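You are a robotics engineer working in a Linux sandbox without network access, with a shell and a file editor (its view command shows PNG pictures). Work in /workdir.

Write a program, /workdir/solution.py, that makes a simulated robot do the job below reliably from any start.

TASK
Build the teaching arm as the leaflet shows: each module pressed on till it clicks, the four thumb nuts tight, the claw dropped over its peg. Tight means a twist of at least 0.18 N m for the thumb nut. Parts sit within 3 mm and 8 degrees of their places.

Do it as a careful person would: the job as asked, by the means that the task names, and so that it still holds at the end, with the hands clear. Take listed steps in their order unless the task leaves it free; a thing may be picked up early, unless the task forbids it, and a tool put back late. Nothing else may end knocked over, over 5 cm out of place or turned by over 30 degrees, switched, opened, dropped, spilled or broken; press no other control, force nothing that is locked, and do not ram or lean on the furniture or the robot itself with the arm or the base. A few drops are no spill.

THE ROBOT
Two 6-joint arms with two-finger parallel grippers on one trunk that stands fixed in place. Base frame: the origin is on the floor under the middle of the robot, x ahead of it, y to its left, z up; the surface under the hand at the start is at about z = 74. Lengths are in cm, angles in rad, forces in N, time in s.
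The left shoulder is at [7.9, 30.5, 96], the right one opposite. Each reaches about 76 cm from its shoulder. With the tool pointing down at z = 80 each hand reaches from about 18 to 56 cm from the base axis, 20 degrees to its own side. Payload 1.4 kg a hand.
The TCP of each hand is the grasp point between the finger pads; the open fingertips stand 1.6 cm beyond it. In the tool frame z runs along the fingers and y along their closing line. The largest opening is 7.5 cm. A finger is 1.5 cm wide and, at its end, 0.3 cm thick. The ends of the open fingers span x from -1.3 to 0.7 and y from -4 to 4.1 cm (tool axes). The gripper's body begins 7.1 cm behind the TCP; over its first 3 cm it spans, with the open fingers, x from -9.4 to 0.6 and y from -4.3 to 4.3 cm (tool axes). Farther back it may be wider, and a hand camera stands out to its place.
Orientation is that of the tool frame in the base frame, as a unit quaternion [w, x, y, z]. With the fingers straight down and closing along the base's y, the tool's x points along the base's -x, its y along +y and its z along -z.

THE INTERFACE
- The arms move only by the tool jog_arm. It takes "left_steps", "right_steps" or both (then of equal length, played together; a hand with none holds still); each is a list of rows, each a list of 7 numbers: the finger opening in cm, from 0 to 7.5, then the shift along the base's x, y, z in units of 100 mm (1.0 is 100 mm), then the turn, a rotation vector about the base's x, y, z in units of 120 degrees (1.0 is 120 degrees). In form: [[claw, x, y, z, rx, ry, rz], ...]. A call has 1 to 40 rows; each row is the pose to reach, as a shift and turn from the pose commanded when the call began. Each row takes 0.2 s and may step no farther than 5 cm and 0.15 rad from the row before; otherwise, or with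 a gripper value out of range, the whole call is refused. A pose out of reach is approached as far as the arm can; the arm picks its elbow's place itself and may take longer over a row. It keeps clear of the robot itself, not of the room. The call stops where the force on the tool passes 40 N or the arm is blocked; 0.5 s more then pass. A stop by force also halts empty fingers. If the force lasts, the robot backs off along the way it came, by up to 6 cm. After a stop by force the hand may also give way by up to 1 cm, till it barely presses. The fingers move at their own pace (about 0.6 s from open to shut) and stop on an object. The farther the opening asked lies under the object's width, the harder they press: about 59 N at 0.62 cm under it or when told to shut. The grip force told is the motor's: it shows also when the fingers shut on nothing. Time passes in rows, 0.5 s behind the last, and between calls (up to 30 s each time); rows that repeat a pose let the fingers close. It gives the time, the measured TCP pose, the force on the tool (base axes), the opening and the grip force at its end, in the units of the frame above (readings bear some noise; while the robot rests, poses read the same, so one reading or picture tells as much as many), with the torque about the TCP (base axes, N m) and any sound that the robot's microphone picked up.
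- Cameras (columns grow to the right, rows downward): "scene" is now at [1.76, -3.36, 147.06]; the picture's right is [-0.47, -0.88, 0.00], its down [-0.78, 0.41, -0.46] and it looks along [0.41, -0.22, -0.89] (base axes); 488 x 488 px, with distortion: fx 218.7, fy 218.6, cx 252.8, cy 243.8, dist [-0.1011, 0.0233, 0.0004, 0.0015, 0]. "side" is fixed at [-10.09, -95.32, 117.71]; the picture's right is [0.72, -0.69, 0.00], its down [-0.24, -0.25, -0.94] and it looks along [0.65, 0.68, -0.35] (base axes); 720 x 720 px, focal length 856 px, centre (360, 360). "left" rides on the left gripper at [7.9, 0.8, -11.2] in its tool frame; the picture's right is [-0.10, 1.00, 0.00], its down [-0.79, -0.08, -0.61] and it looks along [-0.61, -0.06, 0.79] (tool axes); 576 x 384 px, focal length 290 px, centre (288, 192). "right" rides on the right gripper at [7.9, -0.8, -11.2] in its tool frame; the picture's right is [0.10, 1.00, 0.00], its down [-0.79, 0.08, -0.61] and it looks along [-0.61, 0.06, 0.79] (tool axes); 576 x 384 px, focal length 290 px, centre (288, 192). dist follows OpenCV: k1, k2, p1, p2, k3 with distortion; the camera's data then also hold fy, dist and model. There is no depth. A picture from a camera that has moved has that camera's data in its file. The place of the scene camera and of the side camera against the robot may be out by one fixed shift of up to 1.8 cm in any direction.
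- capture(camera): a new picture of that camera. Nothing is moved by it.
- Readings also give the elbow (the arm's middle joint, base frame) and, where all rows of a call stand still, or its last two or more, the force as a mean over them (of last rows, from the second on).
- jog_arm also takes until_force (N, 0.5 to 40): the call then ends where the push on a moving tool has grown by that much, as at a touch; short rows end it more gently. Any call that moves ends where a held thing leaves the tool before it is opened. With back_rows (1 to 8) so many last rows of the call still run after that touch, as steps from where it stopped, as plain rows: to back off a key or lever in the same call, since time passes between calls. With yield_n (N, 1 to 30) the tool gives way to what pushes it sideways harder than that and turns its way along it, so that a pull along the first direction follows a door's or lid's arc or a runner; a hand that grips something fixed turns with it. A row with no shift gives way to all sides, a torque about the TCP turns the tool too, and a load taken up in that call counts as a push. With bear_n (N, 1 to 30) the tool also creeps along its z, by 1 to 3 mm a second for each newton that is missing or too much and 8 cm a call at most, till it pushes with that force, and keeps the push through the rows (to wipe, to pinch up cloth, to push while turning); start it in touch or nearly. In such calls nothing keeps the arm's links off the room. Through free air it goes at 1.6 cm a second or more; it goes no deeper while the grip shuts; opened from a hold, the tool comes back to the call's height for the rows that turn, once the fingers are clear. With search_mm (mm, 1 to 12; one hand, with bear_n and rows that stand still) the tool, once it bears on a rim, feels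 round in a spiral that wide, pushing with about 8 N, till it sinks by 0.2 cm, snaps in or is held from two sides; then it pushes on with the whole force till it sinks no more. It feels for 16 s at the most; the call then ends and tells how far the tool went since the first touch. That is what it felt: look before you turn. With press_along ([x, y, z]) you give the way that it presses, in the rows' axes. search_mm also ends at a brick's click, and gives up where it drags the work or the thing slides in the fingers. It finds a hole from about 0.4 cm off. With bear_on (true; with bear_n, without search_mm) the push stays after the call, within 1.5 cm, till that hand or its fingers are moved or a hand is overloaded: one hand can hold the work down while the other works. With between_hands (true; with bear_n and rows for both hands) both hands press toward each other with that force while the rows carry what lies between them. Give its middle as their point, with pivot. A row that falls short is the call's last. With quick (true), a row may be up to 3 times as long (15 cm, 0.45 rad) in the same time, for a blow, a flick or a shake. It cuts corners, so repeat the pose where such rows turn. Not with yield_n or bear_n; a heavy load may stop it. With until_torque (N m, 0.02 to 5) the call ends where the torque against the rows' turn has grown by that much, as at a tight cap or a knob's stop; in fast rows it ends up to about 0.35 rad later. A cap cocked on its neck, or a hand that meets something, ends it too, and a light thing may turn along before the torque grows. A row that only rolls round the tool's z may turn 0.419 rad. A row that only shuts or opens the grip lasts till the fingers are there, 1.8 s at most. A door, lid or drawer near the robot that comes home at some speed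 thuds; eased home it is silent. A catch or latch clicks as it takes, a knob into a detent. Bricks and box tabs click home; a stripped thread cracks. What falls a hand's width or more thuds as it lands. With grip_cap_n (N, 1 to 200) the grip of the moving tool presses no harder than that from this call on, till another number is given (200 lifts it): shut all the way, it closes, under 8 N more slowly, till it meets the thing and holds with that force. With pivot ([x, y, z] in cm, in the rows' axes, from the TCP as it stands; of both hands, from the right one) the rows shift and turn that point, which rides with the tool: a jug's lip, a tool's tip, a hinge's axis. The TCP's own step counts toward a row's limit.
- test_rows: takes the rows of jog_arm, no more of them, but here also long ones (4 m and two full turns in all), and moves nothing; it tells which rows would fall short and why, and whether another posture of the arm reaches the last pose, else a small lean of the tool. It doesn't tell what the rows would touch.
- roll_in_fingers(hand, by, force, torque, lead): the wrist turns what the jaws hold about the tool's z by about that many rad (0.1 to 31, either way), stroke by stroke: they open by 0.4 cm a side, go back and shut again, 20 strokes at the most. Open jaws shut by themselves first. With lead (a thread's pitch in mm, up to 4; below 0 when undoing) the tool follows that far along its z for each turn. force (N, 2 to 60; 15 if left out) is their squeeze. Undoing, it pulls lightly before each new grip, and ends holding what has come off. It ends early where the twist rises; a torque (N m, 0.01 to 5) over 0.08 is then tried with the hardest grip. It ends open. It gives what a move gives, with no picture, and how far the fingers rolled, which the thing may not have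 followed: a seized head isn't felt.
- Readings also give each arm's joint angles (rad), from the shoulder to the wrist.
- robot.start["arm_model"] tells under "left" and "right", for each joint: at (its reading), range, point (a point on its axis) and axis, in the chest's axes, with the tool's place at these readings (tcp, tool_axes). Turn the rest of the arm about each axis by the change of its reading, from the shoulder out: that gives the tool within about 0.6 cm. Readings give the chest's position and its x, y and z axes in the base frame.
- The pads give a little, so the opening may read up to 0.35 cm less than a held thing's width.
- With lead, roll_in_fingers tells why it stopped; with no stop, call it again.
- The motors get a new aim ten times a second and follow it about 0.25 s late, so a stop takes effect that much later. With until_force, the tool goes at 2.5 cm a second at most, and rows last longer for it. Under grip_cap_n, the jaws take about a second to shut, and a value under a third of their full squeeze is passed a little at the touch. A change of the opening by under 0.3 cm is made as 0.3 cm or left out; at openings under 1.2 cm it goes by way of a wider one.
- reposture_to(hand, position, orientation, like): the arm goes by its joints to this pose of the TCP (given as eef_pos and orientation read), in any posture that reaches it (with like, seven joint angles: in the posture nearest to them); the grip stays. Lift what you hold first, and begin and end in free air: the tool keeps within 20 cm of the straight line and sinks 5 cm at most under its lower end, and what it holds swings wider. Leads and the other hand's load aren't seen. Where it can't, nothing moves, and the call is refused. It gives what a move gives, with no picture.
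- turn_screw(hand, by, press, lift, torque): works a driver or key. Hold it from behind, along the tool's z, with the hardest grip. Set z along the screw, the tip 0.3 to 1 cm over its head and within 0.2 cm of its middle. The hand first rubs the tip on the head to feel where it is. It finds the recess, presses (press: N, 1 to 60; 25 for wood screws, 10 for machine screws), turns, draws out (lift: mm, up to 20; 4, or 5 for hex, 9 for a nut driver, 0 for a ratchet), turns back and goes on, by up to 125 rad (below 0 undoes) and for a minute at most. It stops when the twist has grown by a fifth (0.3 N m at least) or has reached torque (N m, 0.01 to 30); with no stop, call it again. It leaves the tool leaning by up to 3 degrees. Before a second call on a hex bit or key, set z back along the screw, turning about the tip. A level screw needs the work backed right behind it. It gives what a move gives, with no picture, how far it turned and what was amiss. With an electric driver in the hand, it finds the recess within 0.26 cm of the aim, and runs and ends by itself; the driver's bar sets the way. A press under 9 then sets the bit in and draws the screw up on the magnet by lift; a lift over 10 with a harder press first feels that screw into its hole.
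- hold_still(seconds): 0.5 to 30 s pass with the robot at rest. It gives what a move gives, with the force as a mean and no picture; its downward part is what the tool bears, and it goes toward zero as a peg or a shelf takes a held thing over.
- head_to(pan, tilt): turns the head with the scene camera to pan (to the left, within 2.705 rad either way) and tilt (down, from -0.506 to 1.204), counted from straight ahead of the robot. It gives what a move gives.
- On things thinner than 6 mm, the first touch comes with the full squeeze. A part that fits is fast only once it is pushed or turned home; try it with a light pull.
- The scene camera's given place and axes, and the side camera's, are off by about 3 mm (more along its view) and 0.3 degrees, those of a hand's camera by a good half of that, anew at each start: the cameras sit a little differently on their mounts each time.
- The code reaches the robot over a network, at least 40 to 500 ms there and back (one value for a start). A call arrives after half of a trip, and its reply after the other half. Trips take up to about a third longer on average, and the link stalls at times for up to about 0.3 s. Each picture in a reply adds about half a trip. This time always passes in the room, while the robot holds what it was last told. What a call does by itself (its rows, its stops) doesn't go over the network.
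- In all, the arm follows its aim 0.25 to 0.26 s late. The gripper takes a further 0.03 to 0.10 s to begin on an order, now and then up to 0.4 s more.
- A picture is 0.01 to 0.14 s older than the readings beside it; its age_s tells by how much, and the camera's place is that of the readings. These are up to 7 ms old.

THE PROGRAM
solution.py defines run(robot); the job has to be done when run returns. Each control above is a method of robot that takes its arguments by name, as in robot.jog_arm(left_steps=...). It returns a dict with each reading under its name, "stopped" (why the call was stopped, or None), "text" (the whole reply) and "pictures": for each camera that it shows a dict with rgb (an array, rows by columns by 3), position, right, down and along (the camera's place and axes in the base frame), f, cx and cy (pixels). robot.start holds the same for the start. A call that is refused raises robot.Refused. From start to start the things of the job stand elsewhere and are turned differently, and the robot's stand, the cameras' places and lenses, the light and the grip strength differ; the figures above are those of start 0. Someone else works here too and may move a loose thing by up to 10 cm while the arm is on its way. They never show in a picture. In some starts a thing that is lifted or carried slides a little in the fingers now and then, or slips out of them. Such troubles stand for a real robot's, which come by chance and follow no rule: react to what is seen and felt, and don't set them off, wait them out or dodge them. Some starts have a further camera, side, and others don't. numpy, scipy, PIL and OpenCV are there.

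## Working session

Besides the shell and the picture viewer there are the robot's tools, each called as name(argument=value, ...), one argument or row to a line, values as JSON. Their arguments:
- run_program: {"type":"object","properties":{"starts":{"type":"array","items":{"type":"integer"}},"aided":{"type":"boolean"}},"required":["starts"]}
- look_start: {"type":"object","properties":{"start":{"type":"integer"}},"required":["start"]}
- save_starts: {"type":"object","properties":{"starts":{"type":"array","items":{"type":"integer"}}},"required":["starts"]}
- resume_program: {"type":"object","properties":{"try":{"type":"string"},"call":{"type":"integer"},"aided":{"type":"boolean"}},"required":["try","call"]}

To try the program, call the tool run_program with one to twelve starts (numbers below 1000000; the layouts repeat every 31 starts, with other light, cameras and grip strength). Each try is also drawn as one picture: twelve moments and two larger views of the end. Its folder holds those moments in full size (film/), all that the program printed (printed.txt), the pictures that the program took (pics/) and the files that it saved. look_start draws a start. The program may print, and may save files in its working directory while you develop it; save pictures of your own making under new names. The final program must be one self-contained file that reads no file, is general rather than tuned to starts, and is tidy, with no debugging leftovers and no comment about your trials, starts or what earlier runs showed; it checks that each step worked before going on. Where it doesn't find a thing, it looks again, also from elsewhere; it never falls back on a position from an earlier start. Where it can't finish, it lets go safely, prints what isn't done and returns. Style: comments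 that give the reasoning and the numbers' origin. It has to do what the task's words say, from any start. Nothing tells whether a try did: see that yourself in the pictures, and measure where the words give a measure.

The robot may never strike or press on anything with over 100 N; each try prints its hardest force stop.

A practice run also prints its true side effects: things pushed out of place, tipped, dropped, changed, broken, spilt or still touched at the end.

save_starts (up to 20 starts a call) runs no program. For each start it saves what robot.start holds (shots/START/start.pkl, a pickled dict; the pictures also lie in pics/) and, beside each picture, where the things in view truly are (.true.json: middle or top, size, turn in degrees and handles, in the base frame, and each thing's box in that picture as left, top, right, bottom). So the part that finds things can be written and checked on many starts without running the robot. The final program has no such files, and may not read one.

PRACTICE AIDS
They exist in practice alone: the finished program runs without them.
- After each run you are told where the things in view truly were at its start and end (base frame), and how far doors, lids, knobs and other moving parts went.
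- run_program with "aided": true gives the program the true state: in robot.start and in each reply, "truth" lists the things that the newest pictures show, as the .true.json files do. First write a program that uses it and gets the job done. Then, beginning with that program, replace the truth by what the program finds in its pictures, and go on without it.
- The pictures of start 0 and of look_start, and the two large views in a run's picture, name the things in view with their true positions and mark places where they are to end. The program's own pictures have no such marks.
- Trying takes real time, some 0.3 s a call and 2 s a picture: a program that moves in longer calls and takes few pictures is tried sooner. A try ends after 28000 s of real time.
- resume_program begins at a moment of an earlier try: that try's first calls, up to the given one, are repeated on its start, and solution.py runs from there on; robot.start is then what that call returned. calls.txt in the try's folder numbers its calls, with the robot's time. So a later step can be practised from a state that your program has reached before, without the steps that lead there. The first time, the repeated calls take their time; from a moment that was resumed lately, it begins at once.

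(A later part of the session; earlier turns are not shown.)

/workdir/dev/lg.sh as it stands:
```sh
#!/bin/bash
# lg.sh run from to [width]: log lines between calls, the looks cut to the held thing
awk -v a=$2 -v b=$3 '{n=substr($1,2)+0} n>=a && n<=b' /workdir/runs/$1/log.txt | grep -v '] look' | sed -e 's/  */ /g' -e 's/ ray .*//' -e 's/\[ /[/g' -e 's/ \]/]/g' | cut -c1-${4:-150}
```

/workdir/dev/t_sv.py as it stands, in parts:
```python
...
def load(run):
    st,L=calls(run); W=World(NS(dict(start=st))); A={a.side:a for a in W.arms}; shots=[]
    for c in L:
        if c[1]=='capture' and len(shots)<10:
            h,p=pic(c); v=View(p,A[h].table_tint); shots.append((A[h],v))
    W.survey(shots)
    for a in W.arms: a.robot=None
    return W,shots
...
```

run_program(
  starts=[126,128,129,130,132,136,138,139,141,145,150,154],
)

```text
start 126: the program ran to its end; ended at 1424 s after 822 calls; force stops 0; side effects: none; picture: runs/028_start126/film.png
truly, at the start (base frame, cm): arm base middle [55.3, 5.3, 77.2], turned -88.0 degrees; battery pack middle [33.3, -3.4, 74.9], turned -52.0 degrees; spacer middle [51.8, 45.6, 76.7], turned -110.0 degrees; spacer middle [50.1, 40.9, 76.7], turned -110.0 degrees; spacer middle [48.3, 36.2, 76.7], turned -110.0 degrees; spacer middle [46.6, 31.5, 76.7], turned -110.0 degrees; deck plate middle [62.0, 24.9, 75.7], turned -87.0 degrees; claw middle [65.5, -30.7, 75.1], turned -85.0 degrees; control board middle [38.0, -11.6, 75.2], turned -61.0 degrees; radio module middle [42.4, -29.7, 75.0], turned -126.0 degrees; base servo middle [38.9, 12.8, 76.6], turned -90.0 degrees; thumb nut middle [46.5, 47.5, 75.4], turned -110.0 degrees; thumb nut middle [44.8, 42.8, 75.4], turned -110.0 degrees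; thumb nut middle [43.1, 38.2, 75.4], turned -110.0 degrees; thumb nut middle [41.3, 33.5, 75.4], turned -110.0 degrees; turret disc middle [42.4, -2.2, 75.1], turned -103.0 degrees
truly, at the end (base frame, cm): arm base middle [55.3, 5.6, 77.2], turned -88.0 degrees; battery pack middle [51.8, -1.4, 76.3], turned -88.0 degrees; spacer middle [51.8, 5.1, 77.3], turned -151.0 degrees; spacer middle [51.4, 14.1, 77.3], turned -150.0 degrees; spacer middle [58.9, 5.4, 77.3], turned -148.0 degrees; spacer middle [58.6, 14.4, 77.3], turned -119.0 degrees; deck plate middle [55.2, 9.7, 79.5], turned -88.0 degrees; claw middle [55.3, -0.1, 94.7], turned -90.0 degrees; control board middle [58.6, -1.1, 76.6], turned -88.0 degrees; radio module middle [58.6, -2.5, 78.1], turned -88.0 degrees; base servo middle [55.2, 9.8, 78.1], turned -88.0 degrees; thumb nut middle [51.7, 5.1, 80.4], turned -152.0 degrees; thumb nut middle [51.4, 14.1, 80.4], turned -140.0 degrees; thumb nut middle [58.9, 5.4, 80.4], turned -164.0 degrees; thumb nut middle [58.6, 14.4, 80.4], turned -139.0 degrees; turret disc middle [55.2, 9.8, 81.0], turned -88.0 degrees
disc: it lies elsewhere than thought
The teaching arm is built.

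start 128: the program ran to its end; ended at 1766 s after 782 calls; force stops 0; side effects: none; picture: runs/028_start128/film.png
truly, at the start (base frame, cm): arm base middle [54.5, -4.2, 77.2], turned -87.0 degrees; battery pack middle [44.0, -23.5, 74.9], turned -69.0 degrees; spacer middle [43.6, 35.4, 76.7], turned -90.0 degrees; spacer middle [43.5, 30.4, 76.7], turned -90.0 degrees; spacer middle [43.5, 25.4, 76.7], turned -90.0 degrees; spacer middle [43.5, 20.4, 76.7], turned -90.0 degrees; deck plate middle [60.6, 16.5, 75.7], turned -85.0 degrees; claw middle [72.5, -33.8, 75.1], turned -72.0 degrees; control board middle [44.1, -31.9, 75.2], turned -72.0 degrees; radio module middle [41.3, -46.9, 75.0], turned -53.0 degrees; base servo middle [43.4, 10.8, 76.6], turned -95.0 degrees; thumb nut middle [38.0, 35.4, 75.4], turned -90.0 degrees; thumb nut middle [37.9, 30.4, 75.4], turned -90.0 degrees; thumb nut middle [37.9, 25.4, 75.4], turned -90.0 degrees; thumb nut middle [37.9, 20.4, 75.4], turned -90.0 degrees; turret disc middle [56.0, -20.6, 75.1], turned -70.0 degrees
truly, at the end (base frame, cm): arm base middle [54.4, -4.1, 77.2], turned -88.0 degrees; battery pack middle [50.9, -11.0, 76.3], turned -88.0 degrees; spacer middle [50.9, -4.6, 77.3], turned -133.0 degrees; spacer middle [50.6, 4.4, 77.3], turned -118.0 degrees; spacer middle [58.1, -4.3, 77.3], turned -103.0 degrees; spacer middle [57.8, 4.7, 77.3], turned -103.0 degrees; deck plate middle [54.3, 0.1, 79.5], turned -88.0 degrees; claw middle [54.4, -9.8, 94.7], turned -90.0 degrees; control board middle [57.7, -10.8, 76.6], turned -88.0 degrees; radio module middle [57.7, -12.2, 78.1], turned -88.0 degrees; base servo middle [54.3, 0.1, 78.1], turned -88.0 degrees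; thumb nut middle [50.9, -4.5, 80.4], turned -139.0 degrees; thumb nut middle [50.5, 4.5, 80.4], turned -121.0 degrees; thumb nut middle [58.1, -4.3, 80.4], turned -119.0 degrees; thumb nut middle [57.7, 4.7, 80.5], turned 139.0 degrees; turret disc middle [54.3, 0.1, 81.0], turned -87.0 degrees
board: it lies elsewhere than thought
The teaching arm is built.

start 129: the program ran to its end; ended at 1510 s after 823 calls; force stops 0; side effects: none; picture: runs/028_start129/film.png
truly, at the start (base frame, cm): arm base middle [54.3, -6.5, 77.2], turned -89.0 degrees; battery pack middle [37.7, -21.2, 74.9], turned -112.0 degrees; spacer middle [50.7, 35.0, 76.7], turned -116.0 degrees; spacer middle [48.5, 30.5, 76.7], turned -116.0 degrees; spacer middle [46.4, 26.0, 76.7], turned -116.0 degrees; spacer middle [44.2, 21.5, 76.7], turned -116.0 degrees; deck plate middle [61.1, 13.4, 75.7], turned -93.0 degrees; claw middle [60.6, -37.6, 75.1], turned -90.0 degrees; control board middle [44.3, -25.8, 75.2], turned -77.0 degrees; radio module middle [34.0, -39.0, 75.0], turned -122.0 degrees; base servo middle [39.7, 12.0, 76.6], turned -47.0 degrees; thumb nut middle [45.7, 37.4, 75.4], turned -116.0 degrees; thumb nut middle [43.5, 32.9, 75.4], turned -116.0 degrees; thumb nut middle [41.3, 28.4, 75.4], turned -116.0 degrees; thumb nut middle [39.2, 23.9, 75.4], turned -116.0 degrees; turret disc middle [54.7, -25.2, 75.1], turned -95.0 degrees
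truly, at the end (base frame, cm): arm base middle [53.8, -6.0, 77.2], turned -86.0 degrees; battery pack middle [50.5, -13.0, 76.3], turned -86.0 degrees; spacer middle [50.2, -6.6, 77.3], turned -160.0 degrees; spacer middle [49.6, 2.4, 77.3], turned -156.0 degrees; spacer middle [57.4, -6.1, 77.3], turned -131.0 degrees; spacer middle [56.8, 2.9, 77.3], turned -131.0 degrees; deck plate middle [53.4, -1.9, 79.5], turned -86.0 degrees; claw middle [54.1, -11.7, 94.7], turned -86.0 degrees; control board middle [57.3, -12.6, 76.6], turned -86.0 degrees; radio module middle [57.4, -14.0, 78.1], turned -85.0 degrees; base servo middle [53.5, -1.8, 78.1], turned -86.0 degrees; thumb nut middle [50.2, -6.6, 80.4], turned -148.0 degrees; thumb nut middle [49.5, 2.4, 80.4], turned -146.0 degrees; thumb nut middle [57.4, -6.0, 80.4], turned -133.0 degrees; thumb nut middle [56.7, 2.9, 80.4], turned -124.0 degrees; turret disc middle [53.5, -1.8, 81.0], turned -85.0 degrees
deck: stopped in row 7 (left hand): the held thing left the tool; the commanded pose is now the measured one
The teaching arm is built.

start 130: the program ran to its end; ended at 1510 s after 829 calls; force stops 0; side effects: none; picture: runs/028_start130/film.png
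truly, at the start (base frame, cm): arm base middle [52.9, -0.3, 77.2], turned -100.0 degrees; battery pack middle [48.8, -18.6, 74.9], turned -88.0 degrees; spacer middle [48.5, 41.6, 76.7], turned -79.0 degrees; spacer middle [49.5, 36.7, 76.7], turned -79.0 degrees; spacer middle [50.5, 31.8, 76.7], turned -79.0 degrees; spacer middle [51.4, 26.9, 76.7], turned -79.0 degrees; deck plate middle [68.4, 21.8, 75.7], turned -62.0 degrees; claw middle [64.9, -38.3, 75.1], turned -82.0 degrees; control board middle [46.5, -31.7, 75.2], turned -77.0 degrees; radio module middle [53.3, -34.4, 75.0], turned -121.0 degrees; base servo middle [42.1, 16.7, 76.6], turned -82.0 degrees; thumb nut middle [43.0, 40.5, 75.4], turned -79.0 degrees; thumb nut middle [44.0, 35.6, 75.4], turned -79.0 degrees; thumb nut middle [45.0, 30.7, 75.4], turned -79.0 degrees; thumb nut middle [46.0, 25.8, 75.4], turned -79.0 degrees; turret disc middle [56.0, -19.5, 75.1], turned -92.0 degrees
truly, at the end (base frame, cm): arm base middle [53.0, -0.3, 77.2], turned -100.0 degrees; battery pack middle [48.1, -6.4, 76.3], turned -100.0 degrees; spacer middle [49.4, 0.0, 77.3], turned -130.0 degrees; spacer middle [50.9, 8.9, 77.3], turned -115.0 degrees; spacer middle [56.5, -1.2, 77.3], turned -99.0 degrees; spacer middle [58.1, 7.6, 77.3], turned -100.0 degrees; deck plate middle [53.7, 3.8, 79.5], turned -100.0 degrees; claw middle [51.9, -5.9, 94.7], turned -101.0 degrees; control board middle [54.8, -7.5, 76.6], turned -100.0 degrees; radio module middle [54.5, -8.9, 78.1], turned -100.0 degrees; base servo middle [53.7, 3.8, 78.1], turned -100.0 degrees; thumb nut middle [49.4, 0.0, 80.4], turned -119.0 degrees; thumb nut middle [50.9, 8.9, 80.4], turned -103.0 degrees; thumb nut middle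 [56.5, -1.2, 80.4], turned -106.0 degrees; thumb nut middle [58.0, 7.6, 80.4], turned -94.0 degrees; turret disc middle [53.7, 3.8, 81.0], turned -101.0 degrees
The teaching arm is built.

start 132: the program ran to its end; ended at 1239 s after 654 calls; force stops 0; side effects: none; picture: runs/028_start132/film.png
truly, at the start (base frame, cm): arm base middle [48.7, 6.1, 77.2], turned -92.0 degrees; battery pack middle [46.8, -17.0, 74.9], turned -84.0 degrees; spacer middle [45.2, 45.5, 76.7], turned -69.0 degrees; spacer middle [46.9, 40.8, 76.7], turned -69.0 degrees; spacer middle [48.7, 36.1, 76.7], turned -69.0 degrees; spacer middle [50.5, 31.4, 76.7], turned -69.0 degrees; deck plate middle [62.9, 25.1, 75.7], turned -93.0 degrees; claw middle [68.0, -28.6, 75.1], turned -53.0 degrees; control board middle [33.7, -24.5, 75.2], turned -74.0 degrees; radio module middle [44.8, -25.5, 75.0], turned -101.0 degrees; base servo middle [36.4, 13.4, 76.6], turned -75.0 degrees; thumb nut middle [39.9, 43.5, 75.4], turned -69.0 degrees; thumb nut middle [41.7, 38.8, 75.4], turned -69.0 degrees; thumb nut middle [43.5, 34.1, 75.4], turned -69.0 degrees; thumb nut middle [45.2, 29.5, 75.4], turned -69.0 degrees; turret disc middle [54.6, -16.4, 75.1], turned -106.0 degrees
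truly, at the end (base frame, cm): arm base middle [48.7, 6.1, 77.2], turned -92.0 degrees; battery pack middle [44.7, -0.5, 76.3], turned -92.0 degrees; spacer middle [45.1, 6.0, 77.3], turned -122.0 degrees; spacer middle [45.4, 15.0, 77.3], turned -108.0 degrees; spacer middle [52.3, 5.7, 77.3], turned -107.0 degrees; spacer middle [52.6, 14.7, 77.3], turned -92.0 degrees; deck plate middle [48.8, 10.4, 79.5], turned -92.0 degrees; claw middle [48.4, 0.5, 94.7], turned -93.0 degrees; control board middle [51.5, -0.8, 76.6], turned -92.0 degrees; radio module middle [51.4, -2.2, 78.1], turned -92.0 degrees; base servo middle [48.8, 10.3, 78.1], turned -92.0 degrees; thumb nut middle [45.1, 6.0, 80.4], turned -116.0 degrees; thumb nut middle [45.4, 15.0, 80.4], turned -94.0 degrees; thumb nut middle [52.3, 5.7, 80.4], turned -96.0 degrees; thumb nut middle [52.6, 14.7, 80.4], turned -83.0 degrees; turret disc middle [48.8, 10.3, 81.0], turned -93.0 degrees
disc: it lies elsewhere than thought
The teaching arm is built.

start 136: the program ran to its end; ended at 1422 s after 793 calls; force stops 0; side effects: none; picture: runs/028_start136/film.png
truly, at the start (base frame, cm): arm base middle [49.3, -8.1, 77.2], turned -89.0 degrees; battery pack middle [33.8, -22.6, 74.9], turned -101.0 degrees; spacer middle [48.2, 36.9, 76.7], turned -80.0 degrees; spacer middle [49.1, 32.0, 76.7], turned -80.0 degrees; spacer middle [50.0, 27.1, 76.7], turned -80.0 degrees; spacer middle [50.9, 22.2, 76.7], turned -80.0 degrees; deck plate middle [61.2, 16.4, 75.7], turned -107.0 degrees; claw middle [62.2, -42.4, 75.1], turned -87.0 degrees; control board middle [41.6, -26.0, 75.2], turned -114.0 degrees; radio module middle [37.5, -43.8, 75.0], turned -105.0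 degrees; base servo middle [47.2, 6.8, 76.6], turned -98.0 degrees; thumb nut middle [42.7, 35.9, 75.4], turned -80.0 degrees; thumb nut middle [43.6, 31.0, 75.4], turned -80.0 degrees; thumb nut middle [44.5, 26.1, 75.4], turned -80.0 degrees; thumb nut middle [45.4, 21.2, 75.4], turned -80.0 degrees; turret disc middle [52.6, -25.6, 75.1], turned -116.0 degrees
truly, at the end (base frame, cm): arm base middle [49.3, -8.0, 77.2], turned -88.0 degrees; battery pack middle [45.8, -14.9, 76.3], turned -88.0 degrees; spacer middle [45.7, -8.4, 77.3], turned -133.0 degrees; spacer middle [45.3, 0.6, 77.3], turned -118.0 degrees; spacer middle [53.0, -8.2, 77.3], turned -118.0 degrees; spacer middle [52.6, 0.8, 77.3], turned -103.0 degrees; deck plate middle [49.1, -3.8, 79.5], turned -88.0 degrees; claw middle [49.4, -13.7, 94.7], turned -89.0 degrees; control board middle [52.6, -14.7, 76.6], turned -87.0 degrees; radio module middle [52.6, -16.1, 78.1], turned -88.0 degrees; base servo middle [49.1, -3.8, 78.1], turned -88.0 degrees; thumb nut middle [45.7, -8.4, 80.4], turned -126.0 degrees; thumb nut middle [45.4, 0.6, 80.4], turned -106.0 degrees; thumb nut middle [52.9, -8.2, 80.4], turned -109.0 degrees; thumb nut middle [52.6, 0.8, 80.4], turned -91.0 degrees; turret disc middle [49.1, -3.8, 81.0], turned -88.0 degrees
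elbow: it lies elsewhere than thought
The teaching arm is built.

start 138: the program ran to its end; ended at 1548 s after 891 calls; force stops 0; side effects: none; picture: runs/028_start138/film.png
truly, at the start (base frame, cm): arm base middle [50.3, 4.4, 77.2], turned -84.0 degrees; battery pack middle [40.2, -17.9, 74.9], turned -83.0 degrees; spacer middle [44.0, 46.3, 76.7], turned -84.0 degrees; spacer middle [44.5, 41.3, 76.7], turned -84.0 degrees; spacer middle [45.0, 36.3, 76.7], turned -84.0 degrees; spacer middle [45.5, 31.4, 76.7], turned -84.0 degrees; deck plate middle [57.9, 26.0, 75.7], turned -73.0 degrees; claw middle [72.1, -28.1, 75.1], turned -73.0 degrees; control board middle [48.4, -21.2, 75.2], turned -95.0 degrees; radio module middle [54.7, -21.3, 75.0], turned -86.0 degrees; base servo middle [37.8, 13.1, 76.6], turned -90.0 degrees; thumb nut middle [38.4, 45.7, 75.4], turned -84.0 degrees; thumb nut middle [38.9, 40.7, 75.4], turned -84.0 degrees; thumb nut middle [39.4, 35.8, 75.4], turned -84.0 degrees; thumb nut middle [40.0, 30.8, 75.4], turned -84.0 degrees; turret disc middle [50.3, -12.7, 75.1], turned -50.0 degrees
truly, at the end (base frame, cm): arm base middle [50.3, 4.6, 77.2], turned -84.0 degrees; battery pack middle [47.3, -2.5, 76.3], turned -84.0 degrees; spacer middle [46.8, 3.9, 77.3], turned -144.0 degrees; spacer middle [45.7, 12.9, 77.3], turned -114.0 degrees; spacer middle [53.9, 4.7, 77.3], turned -113.0 degrees; spacer middle [52.9, 13.7, 77.3], turned -99.0 degrees; deck plate middle [49.8, 8.8, 79.5], turned -83.0 degrees; claw middle [50.7, -1.0, 94.7], turned -85.0 degrees; control board middle [53.7, -1.9, 77.1], turned -86.0 degrees; radio module middle [53.8, -3.3, 78.6], turned -87.0 degrees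; base servo middle [49.8, 8.8, 78.1], turned -84.0 degrees; thumb nut middle [46.7, 3.9, 80.4], turned -135.0 degrees; thumb nut middle [45.7, 12.9, 80.4], turned -137.0 degrees; thumb nut middle [53.9, 4.7, 80.4], turned -113.0 degrees; thumb nut middle [52.9, 13.7, 80.4], turned -85.0 degrees; turret disc middle [49.8, 8.8, 81.0], turned -84.0 degrees
board: stopped in row 23 (right hand): the held thing left the tool; the commanded pose is now the measured one
claw: it lies elsewhere than thought
The teaching arm is built.

start 139: the program ran to its end; ended at 1369 s after 752 calls; force stops 0; side effects: none; picture: runs/028_start139/film.png
truly, at the start (base frame, cm): arm base middle [51.0, -0.7, 77.2], turned -88.0 degrees; battery pack middle [41.1, -17.7, 74.9], turned -84.0 degrees; spacer middle [35.3, 39.8, 76.7], turned -67.0 degrees; spacer middle [37.2, 35.2, 76.7], turned -67.0 degrees; spacer middle [39.2, 30.6, 76.7], turned -67.0 degrees; spacer middle [41.1, 26.0, 76.7], turned -67.0 degrees; deck plate middle [58.7, 20.7, 75.7], turned -120.0 degrees; claw middle [73.0, -20.2, 75.1], turned -77.0 degrees; control board middle [33.7, -30.4, 75.2], turned -110.0 degrees; radio module middle [42.9, -40.4, 75.0], turned -94.0 degrees; base servo middle [32.8, 9.6, 76.6], turned -101.0 degrees; thumb nut middle [30.1, 37.6, 75.4], turned -67.0 degrees; thumb nut middle [32.1, 33.0, 75.4], turned -67.0 degrees; thumb nut middle [34.0, 28.4, 75.4], turned -67.0 degrees; thumb nut middle [36.0, 23.8, 75.4], turned -67.0 degrees; turret disc middle [54.6, -21.7, 75.1], turned -109.0 degrees
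truly, at the end (base frame, cm): arm base middle [51.0, -0.5, 77.2], turned -88.0 degrees; battery pack middle [47.5, -7.4, 76.3], turned -88.0 degrees; spacer middle [47.4, -0.9, 77.3], turned -133.0 degrees; spacer middle [47.0, 8.0, 77.3], turned -103.0 degrees; spacer middle [54.6, -0.6, 77.3], turned -87.0 degrees; spacer middle [54.2, 8.4, 77.3], turned -88.0 degrees; deck plate middle [50.8, 3.7, 79.5], turned -87.0 degrees; claw middle [51.2, -6.2, 94.7], turned -88.0 degrees; control board middle [54.2, -7.2, 76.6], turned -88.0 degrees; radio module middle [54.3, -8.6, 78.1], turned -88.0 degrees; base servo middle [50.8, 3.7, 78.1], turned -88.0 degrees; thumb nut middle [47.4, -0.9, 80.4], turned -142.0 degrees; thumb nut middle [47.0, 8.0, 80.4], turned -96.0 degrees; thumb nut middle [54.6, -0.7, 80.4], turned -78.0 degrees; thumb nut middle [54.2, 8.3, 80.4], turned -76.0 degrees; turret disc middle [50.8, 3.7, 81.0], turned -87.0 degrees
radio: it lies elsewhere than thought
The teaching arm is built.

start 141: the program ran to its end; ended at 1717 s after 921 calls; force stops 0; side effects: none; picture: runs/028_start141/film.png
truly, at the start (base frame, cm): arm base middle [55.6, -2.7, 77.2], turned -87.0 degrees; battery pack middle [41.6, -12.6, 74.9], turned -53.0 degrees; spacer middle [49.2, 40.5, 76.7], turned -85.0 degrees; spacer middle [49.6, 35.5, 76.7], turned -85.0 degrees; spacer middle [50.0, 30.5, 76.7], turned -85.0 degrees; spacer middle [50.4, 25.5, 76.7], turned -85.0 degrees; deck plate middle [60.5, 18.9, 75.7], turned -107.0 degrees; claw middle [67.5, -33.3, 75.1], turned -86.0 degrees; control board middle [47.0, -21.0, 75.2], turned -69.0 degrees; radio module middle [44.1, -27.2, 75.0], turned -116.0 degrees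; base servo middle [45.1, 8.4, 76.6], turned -83.0 degrees; thumb nut middle [43.6, 40.0, 75.4], turned -85.0 degrees; thumb nut middle [44.0, 35.1, 75.4], turned -85.0 degrees; thumb nut middle [44.4, 30.1, 75.4], turned -85.0 degrees; thumb nut middle [44.8, 25.1, 75.4], turned -85.0 degrees; turret disc middle [57.3, -19.6, 75.1], turned -98.0 degrees
truly, at the end (base frame, cm): arm base middle [55.3, -2.3, 77.2], turned -85.0 degrees; battery pack middle [52.1, -9.4, 76.3], turned -85.0 degrees; spacer middle [51.8, -2.9, 77.3], turned -145.0 degrees; spacer middle [51.0, 6.0, 77.3], turned -115.0 degrees; spacer middle [58.9, -2.3, 77.3], turned -115.0 degrees; spacer middle [58.2, 6.6, 77.3], turned -99.0 degrees; deck plate middle [54.9, 1.8, 79.5], turned -85.0 degrees; claw middle [67.5, -33.3, 75.1], turned -86.0 degrees; control board middle [58.9, -8.9, 76.6], turned -86.0 degrees; radio module middle [59.0, -10.3, 78.1], turned -85.0 degrees; base servo middle [54.9, 1.9, 78.1], turned -86.0 degrees; thumb nut middle [51.7, -2.9, 80.4], turned -135.0 degrees; thumb nut middle [51.0, 6.0, 80.4], turned -123.0 degrees; thumb nut middle [58.9, -2.3, 80.4], turned -117.0 degrees; thumb nut middle [58.2, 6.6, 80.4], turned -91.0 degrees; turret disc middle [54.9, 1.9, 81.0], turned -86.0 degrees
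radio: it does not go onto its seat
head: the fingers met something 5.8 cm wide
head: it lies elsewhere than thought
head: the fingers met something 5.5 cm wide
head: no hand can take it to its seat
head: no hand can take it to its seat
head: no hand can take it to its seat
Not done: head, claw

start 145: the program ran to its end; ended at 1536 s after 749 calls; force stops 0; side effects: none; picture: runs/028_start145/film.png
truly, at the start (base frame, cm): arm base middle [51.6, -2.1, 77.2], turned -104.0 degrees; battery pack middle [37.2, -9.2, 74.9], turned -109.0 degrees; spacer middle [56.8, 39.3, 76.7], turned -114.0 degrees; spacer middle [54.8, 34.7, 76.7], turned -114.0 degrees; spacer middle [52.8, 30.1, 76.7], turned -114.0 degrees; spacer middle [50.7, 25.5, 76.7], turned -114.0 degrees; deck plate middle [66.5, 21.9, 75.7], turned -94.0 degrees; claw middle [73.1, -29.5, 75.1], turned -69.0 degrees; control board middle [43.8, -32.2, 75.2], turned -134.0 degrees; radio module middle [50.8, -41.5, 75.0], turned -92.0 degrees; base servo middle [53.2, 16.1, 76.6], turned -109.0 degrees; thumb nut middle [51.7, 41.5, 75.4], turned -114.0 degrees; thumb nut middle [49.7, 37.0, 75.4], turned -114.0 degrees; thumb nut middle [47.6, 32.4, 75.4], turned -114.0 degrees; thumb nut middle [45.6, 27.8, 75.4], turned -114.0 degrees; turret disc middle [54.2, -22.7, 75.1], turned -110.0 degrees
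truly, at the end (base frame, cm): arm base middle [51.7, -2.0, 77.2], turned -104.0 degrees; battery pack middle [46.3, -7.7, 76.3], turned -104.0 degrees; spacer middle [48.1, -1.5, 77.3], turned -164.0 degrees; spacer middle [50.3, 7.3, 77.3], turned -149.0 degrees; spacer middle [55.1, -3.2, 77.3], turned -134.0 degrees; spacer middle [57.3, 5.5, 77.3], turned -135.0 degrees; deck plate middle [52.7, 2.0, 79.5], turned -104.0 degrees; claw middle [50.1, -7.5, 94.7], turned -106.0 degrees; control board middle [52.9, -9.4, 76.6], turned -104.0 degrees; radio module middle [52.6, -10.7, 78.1], turned -104.0 degrees; base servo middle [52.7, 2.0, 78.1], turned -104.0 degrees; thumb nut middle [48.1, -1.5, 80.4], turned -157.0 degrees; thumb nut middle [50.3, 7.3, 80.4], turned -145.0 degrees; thumb nut middle [55.1, -3.2, 80.4], turned -157.0 degrees; thumb nut middle [57.3, 5.5, 80.4], turned -123.0 degrees; turret disc middle [52.7, 2.0, 81.0], turned -105.0 degrees
board: it lies elsewhere than thought
The teaching arm is built.

start 150: the program ran to its end; ended at 1346 s after 729 calls; force stops 0; side effects: none; picture: runs/028_start150/film.png
truly, at the start (base frame, cm): arm base middle [52.0, -6.3, 77.2], turned -84.0 degrees; battery pack middle [39.9, -26.8, 74.9], turned -69.0 degrees; spacer middle [47.7, 34.3, 76.7], turned -94.0 degrees; spacer middle [47.3, 29.3, 76.7], turned -94.0 degrees; spacer middle [46.9, 24.3, 76.7], turned -94.0 degrees; spacer middle [46.5, 19.4, 76.7], turned -94.0 degrees; deck plate middle [58.2, 15.5, 75.7], turned -103.0 degrees; claw middle [72.5, -35.1, 75.1], turned -128.0 degrees; control board middle [46.0, -29.2, 75.2], turned -90.0 degrees; radio module middle [47.3, -39.8, 75.0], turned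 -91.0 degrees; base servo middle [48.3, 12.0, 76.6], turned -82.0 degrees; thumb nut middle [42.1, 34.7, 75.4], turned -94.0 degrees; thumb nut middle [41.7, 29.8, 75.4], turned -94.0 degrees; thumb nut middle [41.3, 24.8, 75.4], turned -94.0 degrees; thumb nut middle [40.9, 19.8, 75.4], turned -94.0 degrees; turret disc middle [53.0, -26.1, 75.1], turned -114.0 degrees
truly, at the end (base frame, cm): arm base middle [52.0, -6.2, 77.2], turned -84.0 degrees; battery pack middle [48.9, -13.3, 76.3], turned -84.0 degrees; spacer middle [48.5, -6.9, 77.3], turned -130.0 degrees; spacer middle [47.5, 2.1, 77.3], turned -129.0 degrees; spacer middle [55.6, -6.1, 77.3], turned -129.0 degrees; spacer middle [54.7, 2.8, 77.3], turned -116.0 degrees; deck plate middle [51.6, -2.0, 79.5], turned -84.0 degrees; claw middle [52.5, -11.8, 94.7], turned -85.0 degrees; control board middle [55.7, -12.6, 76.6], turned -84.0 degrees; radio module middle [55.8, -14.0, 78.1], turned -84.0 degrees; base servo middle [51.6, -2.0, 78.1], turned -84.0 degrees; thumb nut middle [48.4, -6.8, 80.4], turned -133.0 degrees; thumb nut middle [47.5, 2.1, 80.4], turned -118.0 degrees; thumb nut middle [55.6, -6.1, 80.4], turned -116.0 degrees; thumb nut middle [54.7, 2.9, 80.4], turned -102.0 degrees; turret disc middle [51.6, -2.0, 81.0], turned -84.0 degrees
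The teaching arm is built.

start 154: the program ran to its end; ended at 1715 s after 911 calls; force stops 0; side effects: none; picture: runs/028_start154/film.png
truly, at the start (base frame, cm): arm base middle [54.8, -0.1, 77.2], turned -102.0 degrees; battery pack middle [38.9, -8.7, 74.9], turned -56.0 degrees; spacer middle [41.6, 41.5, 76.7], turned -55.0 degrees; spacer middle [44.5, 37.5, 76.7], turned -55.0 degrees; spacer middle [47.4, 33.4, 76.7], turned -55.0 degrees; spacer middle [50.3, 29.3, 76.7], turned -55.0 degrees; deck plate middle [60.9, 21.6, 75.7], turned -86.0 degrees; claw middle [70.7, -26.5, 75.1], turned -94.0 degrees; control board middle [40.4, -33.1, 75.2], turned -84.0 degrees; radio module middle [47.0, -40.3, 75.0], turned -75.0 degrees; base servo middle [36.6, 10.2, 76.6], turned -90.0 degrees; thumb nut middle [37.0, 38.3, 75.4], turned -55.0 degrees; thumb nut middle [39.9, 34.2, 75.4], turned -55.0 degrees; thumb nut middle [42.8, 30.1, 75.4], turned -55.0 degrees; thumb nut middle [45.7, 26.1, 75.4], turned -55.0 degrees; turret disc middle [51.5, -19.2, 75.1], turned -98.0 degrees
truly, at the end (base frame, cm): arm base middle [54.8, -0.1, 77.2], turned -102.0 degrees; battery pack middle [49.7, -6.0, 76.3], turned -103.0 degrees; spacer middle [51.3, 0.4, 77.3], turned -102.0 degrees; spacer middle [53.2, 9.2, 77.3], turned -88.0 degrees; spacer middle [58.3, -1.2, 77.3], turned -87.0 degrees; spacer middle [60.2, 7.6, 77.3], turned -88.0 degrees; deck plate middle [55.8, 3.9, 79.5], turned -102.0 degrees; claw middle [53.2, -5.6, 94.7], turned -104.0 degrees; control board middle [56.3, -7.4, 76.6], turned -102.0 degrees; radio module middle [56.0, -8.8, 78.1], turned -102.0 degrees; base servo middle [55.7, 4.0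, 78.1], turned -102.0 degrees; thumb nut middle [51.2, 0.4, 80.5], turned 160.0 degrees; thumb nut middle [53.2, 9.2, 80.4], turned -74.0 degrees; thumb nut middle [58.3, -1.2, 80.4], turned -95.0 degrees; thumb nut middle [60.2, 7.6, 80.4], turned -60.0 degrees; turret disc middle [55.7, 4.0, 81.0], turned -101.0 degrees
radio: it lies elsewhere than thought
nut 1: the fingers do not come to stand beside it
The teaching arm is built.
```

```bash
cd /workdir; grep -n 'prove\|strokes\|SETBACK' runs/028_start128/log.txt | cut -c1-170; echo; grep -n 'prove\|strokes\|SETBACK' runs/028_start154/log.txt | cut -c1-170
```

```text
33:[24 46s] SETBACK board it lies elsewhere than thought | fit:2454 set_on:2425 pick:2290
234:[203 421s] ===== strokes nut 1 left tilt 35 sweep 100 secs 171
295:[266 593s]   prove 40 [0.   0.09 0.06 0.05] 40.4
306:[276 618s]   prove 40 [0.   0.41 0.63] 43.6
327:[297 667s] ===== strokes nut 2 right tilt 35 sweep 90 secs 181
382:[354 815s]   prove 40 [0.   0.07 0.07 0.08] 40.3
393:[365 842s]   prove 40 [0.   0.08 0.1  0.09] 52.5
404:[376 866s]   prove 40 [0.   0.06 0.1  0.11] 46.3
416:[388 885s]   prove 40 [0.   0.05 0.08 0.08] 41.4
424:[396 902s]   prove 40 [0.   0.09 0.09 0.12] 41.2
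432:[404 921s]   prove 40 [0.   0.08 0.1  0.1 ] 51.8
439:[413 939s]   prove 40 [0.   0.23 0.3  0.34 0.41] 44.3
460:[433 980s] ===== strokes nut 3 left tilt 15 sweep 130 secs 123
514:[489 1124s]   prove 40 [0.   0.07 0.05 0.02] 40.8
524:[499 1142s]   prove 40 [0.   0.06 0.11 0.05] 51.3
532:[508 1161s]   prove 40 [0.   0.27 0.31 0.4  0.44] 51.5
553:[527 1199s] ===== strokes nut 4 right tilt 20 sweep 140 secs 127
593:[570 1321s]   prove 40 [0.   0.12 0.07 0.08] 51.2
601:[578 1339s]   prove 40 [0.   0.08 0.07 0.07] 50.9
609:[586 1353s]   prove 40 [0.   0.11 0.1  0.1 ] 51.9
617:[594 1368s]   prove 40 [0.   0.09 0.09 0.09] 51.9
627:[604 1385s]   prove 40 [0.   0.06 0.05 0.09] 45.9
635:[612 1400s]   prove 40 [0.   0.08 0.1  0.05] 41.3
643:[620 1414s]   prove 40 [0.   0.11 0.11 0.11] 41.5
665:[646 1463s]   prove 40 [0.   0.1  0.12 0.21 0.2  0.26 0.36 0.5 ] 51.5

126:[116 196s] SETBACK radio it lies elsewhere than thought | fit:2454 set_on:2425 pick:2290
276:[247 433s] ===== strokes nut 1 left tilt 35 sweep 90 secs 181
302:[276 487s] SETBACK nut 1 the fingers do not come to stand beside it | fit:2457 tighten:2441 run:2161 run_down:2150 stroke:2118 return_to:2101
303:[276 487s] ===== strokes nut 1 left tilt 35 sweep 90 secs 181
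343:[318 575s]   prove 40 [0.   0.1  0.09 0.13] 39.7
362:[337 611s]   prove 40 [0.   0.08 0.09 0.05] 40.1
376:[351 640s]   prove 40 [0.   0.07 0.09 0.1 ] 31.2
389:[364 661s]   prove 40 [0.   0.1  0.07 0.09] 44.4
402:[376 684s]   prove 40 [0.   0.35 0.45] 32.0
423:[395 715s] ===== strokes nut 2 right tilt 40 sweep 90 secs 185
481:[456 848s]   prove 40 [0.   0.08 0.06 0.08] 44.4
489:[464 859s]   prove 40 [0.   0.09 0.05 0.08] 31.5
506:[481 895s]   prove 40 [0.   0.08 0.09 0.07] 30.8
517:[492 919s]   prove 40 [0.   0.1  0.07 0.05] 40.7
525:[500 930s]   prove 40 [0.   0.11 0.09 0.05] 41.5
537:[512 946s]   prove 40 [0.   0.11 0.05 0.04] 31.5
553:[528 975s]   prove 40 [0.   0.09 0.06 0.06] 39.9
561:[535 989s]   prove 40 [0.   0.39 0.58] 32.3
582:[555 1024s] ===== strokes nut 3 left tilt 15 sweep 145 secs 116
622:[597 1116s]   prove 40 [0.   0.07 0.07 0.08] 40.1
633:[608 1136s]   prove 40 [0.   0.07 0.08 0.08] 40.8
649:[624 1164s]   prove 40 [0.   0.07 0.1  0.09] 31.9
661:[639 1183s]   prove 40 [0.   0.14 0.18 0.24 0.23 0.35 0.43] 40.8
682:[658 1216s] ===== strokes nut 4 left tilt 25 sweep 120 secs 144
725:[703 1315s]   prove 40 [0.   0.06 0.05 0.08] 40.6
733:[711 1328s]   prove 40 [0.   0.07 0.11 0.09] 40.1
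741:[719 1340s]   prove 40 [0.   0.13 0.1  0.08] 40.0
749:[727 1353s]   prove 40 [0.   0.09 0.08 0.04] 45.1
760:[738 1374s]   prove 40 [0.   0.06 0.06 0.08] 41.1
770:[748 1388s]   prove 40 [0.   0.07 0.07 0.09] 41.0
781:[759 1410s]   prove 40 [0.   0.07 0.09 0.08] 39.2
791:[768 1427s]   prove 40 [0.   0.54 0.61] 42.9
```

```bash
cd /workdir; bash dev/lg.sh 028_start128 612 650 150 | sed 's/ base .*//'; echo;  bash dev/lg.sh 028_start154 355 380 150 | sed 's/ base .*//'
```

```text
[612 1400s] prove 40 [0. 0.08 0.1 0.05] 41.3
[614 1402s] nut 0.12 F [-5.2 -1.7 0.8] off (-0.12 -0.13 0.17|-0.3 0.5 0.7)
[615 1406s] HEARD None stopped in row 5 (right hand): the torque grew by the amount asked; the commanded pose is now the measured one
[615 1406s] stopped at 61 tq [-0.08 0.16 -0.07] grip 30.0 2.45 F [-6.7 -2.3 0.2]
[617 1408s] nut 0.11 F [7.2 3.1 0.] off (-0.07 0.13 -0.22|0.5 -0.7 4.0)
[618 1412s] turned tq [-0.12 0.03 0.11] grip 41.4 2.41 F [6.9 3.3 0.2] off (0.11 0.09 0.11|0.2 -0.8 2.0)
[620 1414s] prove 40 [0. 0.11 0.11 0.11] 41.5
[622 1417s] nut 0.11 F [-9.8 -3.4 1.1] off (-0.33 -0.28 0.19|-0.2 1.3 1.6)
[624 1420s] nut 0.11 F [9.1 3.5 -0.4] off (-0.04 -0.18 -0.31|-0.0 0.4 0.5)
[626 1422s] nut 0.12 F [-4.2 -2.1 -1.7] off (0.32 0.25 0.24|0.5 -0.6 0.5)
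[628 1425s] nut 0.11 F [-6.7 -3.2 1.] off (0.01 0.06 0.22|0.2 -0.2 0.2)
[629 1430s] turned tq [-0.17 0.22 0.08] grip 29.6 2.45 F [-8. -4.9 -0.1] off (-0.03 -0.02 0.06|-1.7 -1.9 1.3)
[631 1434s] nut 0.09 F [-0.5 -0.2 -0.2] off (-0.34 -0.16 -0.22|-0.5 0.8 -0.2)
[633 1436s] nut 0.08 F [5.1 2.6 -0.2] off (0.14 0.07 0.10|0.1 -0.2 0.0)
[634 1442s] turned tq [-0.12 0.16 0.08] grip 30.3 2.43 F [-7.9 -6. -0.9] off (-0.04 0.04 -0.07|-1.6 -2.1 1.4)
[636 1446s] nut 0.05 F [-9.8 -4. -0.3] off (-0.12 -0.10 0.09|-0.1 0.4 -0.1)
[637 1449s] HEARD None stopped in row 5 (right hand): the torque grew by the amount asked; the commanded pose is now the measured one
[637 1449s] stopped at 59 tq [-0.08 0.22 -0.02] grip 25.5 2.41 F [-4.1 -2. -0.7]
[639 1451s] nut 0.03 F [7.6 3.7 -0.4] off (-0.08 0.17 -0.13|0.7 -0.7 6.3)
[640 1455s] turned tq [-0.03 0.14 0.1] grip 51.8 2.43 F [5. 2.3 -0.1] off (-0.00 0.04 0.06|0.0 -0.9 2.6)
[646 1463s] prove 40 [0. 0.1 0.12 0.21 0.2 0.26 0.36 0.5] 51.5
[648 1465s] nut 0.01 F [6.5 4.5 -0.1] off (-1.12 -0.24 3.18|-1.0 -2.0 6.1)
[648 1465s] ===== disc right 105 30 cost 0.6 7.5 6.6
[650 1471s] peg -72 -70
[650 1471s] approach (2.16 1.20 -4.19|0.3 0.8 -5.4) moved (0.00 -0.00 -0.00|-0.0 0.0 0.0)

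[355 645s] nut 0.10 F [2.9 -3.1 1.2] off (-0.09 -0.05 0.11|-0.1 -0.0 1.4)
[356 649s] turned tq [0.05 0.22 0.12] grip 30.1 2.43 F [-10.1 1.3 -0.1] off (-0.09 0.12 -0.27|-2.1 -1.2 1.8)
[358 652s] nut 0.08 F [1.8 -0.3 0.8] off (0.07 0.13 -0.05|0.2 0.1 -0.1)
[359 654s] HEARD None stopped in row 3 (left hand): the torque grew by the amount asked; the commanded pose is now the measured one
[359 654s] stopped at 44 tq [0.04 -0.04 -0.09] grip 29.1 2.46 F [-8.4 5.4 -1.2]
[361 657s] nut 0.07 F [2.4 -1.5 -1.3] off (-0.09 -0.06 -0.16|0.1 0.3 0.8)
[362 659s] turned tq [-0.04 -0.05 0.1] grip 45.1 2.43 F [7.3 -4.1 0.] off (-0.03 0.08 -0.04|0.1 0.1 1.2)
[364 661s] prove 40 [0. 0.1 0.07 0.09] 44.4
[366 664s] nut 0.07 F [1.2 -0.5 1.8] off (-0.12 -0.07 0.19|-0.0 -0.2 0.2)
[367 668s] turned tq [-0.09 0.14 0.1] grip 24.8 2.4 F [-8.8 2.4 -0.1] off (-0.02 0.10 0.02|-0.6 -0.3 1.0)
[369 671s] nut 0.05 F [-9. 5.7 -1.1] off (-0.17 0.09 -0.02|0.1 0.0 0.2)
[370 676s] HEARD None stopped in row 9 (left hand): the torque grew by the amount asked; the commanded pose is now the measured one
[370 676s] stopped at -11 tq [0.08 -0.05 -0.27] grip 25.4 2.4 F [4.7 -1. 2.]
[372 678s] nut 0.03 F [-7.6 3.7 -0.6] off (0.06 0.36 0.16|-0.2 0.0 4.7)
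[374 680s] nut 0.03 F [5.7 -3.4 -0.5] off (-0.01 0.12 -0.20|-0.2 -0.1 2.3)
[375 683s] turned tq [0.03 0.16 0.35] grip 31.5 2.4 F [6.8 -4.3 0.] off (0.13 0.10 -0.09|-0.8 -0.5 2.7)
[376 684s] prove 40 [0. 0.35 0.45] 32.0
[378 686s] nut 0.02 F [5.1 -2.9 -0.9] off (-1.73 0.65 2.54|-0.9 -1.1 2.9)
[378 686s] ===== nut 2 left 60 40 cost 0.8 4.9 3.9
[380 691s] approach (2.92 0.32 -3.70|1.1 -0.4 -3.8) moved (-0.00 0.01 0.00|0.0 -0.0 0.0)
```

```bash
cd /workdir; python - <<'E'
import json
d=json.load(open('shots/4/pics/000_left.true.json')); print([k for k in d]); print([t for t in d['things'] if t['name']=='thumb nut'][0])
E
ls runs/028_start128 | head -40; bash dev/lg.sh 028_start128 508 532 150 | sed 's/ base .*//'; echo;  bash dev/lg.sh 028_start154 228 282 150 | sed 's/ base .*//'
```

```text
['time_s', 'things']
{'name': 'thumb nut', 'centre': [38.0, 35.4, 75.4], 'size': [2.6, 2.6, 1.3], 'yaw': -90.0, 'tilt': 0, 'foot_top_z': [74.8, 76.1], 'box': [493, 90, 526, 117]}
calls.pkl
calls.txt
film
film.png
j100_spa1.pkl
j118_spa2.pkl
j135_spa3.pkl
j152_spa4.pkl
j169_deck.pkl
j186_nut1.pkl
j203_tig1.pkl
j21_boad.pkl
j279_nut2.pkl
j297_tig2.pkl
j415_nut3.pkl
j433_tig3.pkl
j46_baty.pkl
j510_nut4.pkl
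j527_tig4.pkl
j648_disc.pkl
j64_sero.pkl
j664_shor.pkl
j680_uppr.pkl
j704_elbw.pkl
j723_form.pkl
j744_head.pkl
j761_claw.pkl
j81_rado.pkl
log.txt
ov
pics
printed.txt
solution.py
[508 1161s] prove 40 [0. 0.27 0.31 0.4 0.44] 51.5
[510 1164s] nut 0.06 F [7.6 -5.7 -0.9] off (-0.81 0.40 3.23|-0.6 0.6 3.7)
[510 1164s] ===== nut 4 left 105 30 cost 0.4 4.9 3.9
[512 1170s] approach (2.50 0.71 -3.65|1.6 -0.1 -1.7) moved (-0.00 0.00 0.00|0.0 0.0 0.0)
[514 1173s] approach (0.91 0.31 -1.98|0.2 0.3 -0.4) moved (-0.00 0.00 0.00|0.0 0.1 0.0)
[515 1177s] gripped 2.38 53.0 [-2.3 0.2 3.2] (-0.10 0.04 -0.02|-0.4 -0.0 0.2)
[517 1178s] lifted (-0.05 0.00 0.02|0.0 0.1 0.0) 0.84 2.38
[519 1185s] see enter F (-0.02 -0.08 2.72|-0.3 -0.3 1.3) F [0.9 -0.3 2.2] aim [0. 0.]
[521 1188s] see enter F (-0.08 -0.09 1.08|-0.3 0.4 -0.1) F [0.1 -0.6 1.3] aim [0. 0.]
[523 1192s] see enter T (0.00 -0.02 0.62|-0.1 -0.1 -0.0) F [-0.2 -1.5 9.6] aim [0. 0.]
[525 1195s] see catch_thread T (-0.01 -0.00 0.61|-0.4 -0.2 -49.2) F [-9.7 5.4 -1.5] aim [0. 0.]
[527 1199s] released (-0.01 0.00 0.63|0.1 -0.2 0.0) 0.77 clicks 0
[527 1199s] ===== strokes nut 4 right tilt 20 sweep 140 secs 127
[530 1210s] nut 0.59 F [-6.9 -3.1 0.5] off (-1.52 -0.86 4.42|-0.5 -0.0 1.2)

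[228 401s] see push T (-0.02 0.00 -0.05|0.6 0.0 0.0) F [-5.3 1.6 9.1] aim [0. 0.]
[230 404s] released (-0.00 -0.03 -0.01|-0.0 -0.0 -0.1) 0.77 clicks 0
[230 404s] ===== nut 1 left 45 30 cost 0.4 4.9 3.9
[232 409s] approach (2.34 -0.33 -4.20|0.1 -0.4 -0.4) moved (0.00 0.00 -0.00|0.0 0.0 -0.0)
[234 411s] approach (1.03 -0.15 -1.87|0.2 0.2 0.3) moved (0.00 0.00 -0.00|0.0 -0.0 -0.0)
[235 414s] gripped 2.37 52.2 [-0.7 1.2 2.7] (-0.00 -0.05 -0.15|-0.2 0.4 0.3)
[237 416s] lifted (-0.01 -0.01 -0.00|0.0 -0.2 0.1) 0.83 2.37
[239 421s] see enter F (0.08 0.18 2.91|0.6 -0.4 -0.8) F [-8.5 5.6 -1.4] aim [0. 0.]
[241 424s] see enter F (-0.02 -0.19 1.14|-0.0 -0.0 -0.2) F [-2.2 1.6 1.4] aim [0. 0.]
[243 426s] see enter T (0.00 -0.04 0.62|-0.2 0.1 0.4) F [0.5 -1.7 8.5] aim [0. 0.]
[245 430s] see catch_thread T (-0.02 -0.04 0.61|-0.7 0.3 -48.6) F [6.1 -2.5 1.] aim [0. 0.]
[247 433s] released (0.01 -0.00 0.59|0.1 -0.0 0.0) 0.72 clicks 0
[247 433s] ===== strokes nut 1 left tilt 35 sweep 90 secs 181
[249 436s] nut 0.59 F [7.9 -3.3 -0.6] off (-2.56 1.31 3.25|-0.0 0.7 -0.5)
[253 442s] nut 0.60 F [0.3 0.3 1.] off (0.07 -0.25 0.19|-0.5 -0.7 -0.0)
[254 446s] turned tq [-0.06 0.17 0.1] grip 23.5 2.43 F [-8.4 2.5 0.4] off (-0.02 0.02 -0.03|-0.0 0.5 1.4)
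[256 449s] nut 0.58 F [-7.8 4.2 1.1] off (-0.10 -0.04 -0.09|-0.1 -0.4 -0.1)
[257 453s] turned tq [-0.13 0.17 0.12] grip 24.6 2.43 F [-3.8 0.7 0.] off (0.05 0.13 -0.08|-0.4 0.6 1.3)
[259 456s] nut 0.57 F [-8.3 5.2 0.6] off (-0.07 0.03 0.21|-0.2 -0.2 0.1)
[260 460s] turned tq [-0.06 0.17 0.05] grip 25.6 2.4 F [-8.7 1.7 1.1] off (0.07 0.06 -0.04|-0.4 0.6 1.5)
[262 463s] nut 0.55 F [-10.2 6.2 -1.] off (0.11 0.01 0.16|-0.3 -0.2 -0.0)
[263 467s] turned tq [-0.08 0.26 0.08] grip 25.2 2.4 F [-7. 1.7 -0.7] off (0.10 0.01 -0.06|-0.7 0.3 1.3)
[265 470s] nut 0.52 F [-8.4 4.8 0.3] off (-0.17 -0.07 0.10|-0.2 -0.1 -0.0)
[266 474s] turned tq [-0.11 0.24 0.1] grip 25.1 2.43 F [-9.3 2.6 0.3] off (-0.02 0.18 -0.16|-0.4 0.5 1.2)
[268 477s] nut 0.48 F [2.2 -0.8 0.8] off (-0.28 0.35 -0.60|0.4 0.5 0.2)
[270 479s] nut 0.48 F [4.6 -2.1 1.1] off (0.28 0.04 0.29|-0.2 -0.5 0.2)
[272 481s] nut 0.48 F [-2.6 0.8 -0.9] off (-0.22 0.08 -0.33|0.2 0.4 0.0)
[274 483s] nut 0.48 F [-9.9 5.3 -0.1] off (0.34 -0.29 0.58|-0.6 -0.6 -0.0)
[276 487s] SETBACK nut 1 the fingers do not come to stand beside it | fit:2457 tighten:2441 run:2161 run_down:2150 stroke:2118 return_to:2101
[276 487s] ===== strokes nut 1 left tilt 35 sweep 90 secs 181
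[278 491s] nut 0.47 F [6.5 -3.2 -0.6] off (-2.58 1.06 3.35|0.6 0.8 0.7)
[282 497s] nut 0.47 F [-8.1 6.3 0.1] off (-0.20 0.07 -0.07|-0.0 -0.3 -0.4)
```

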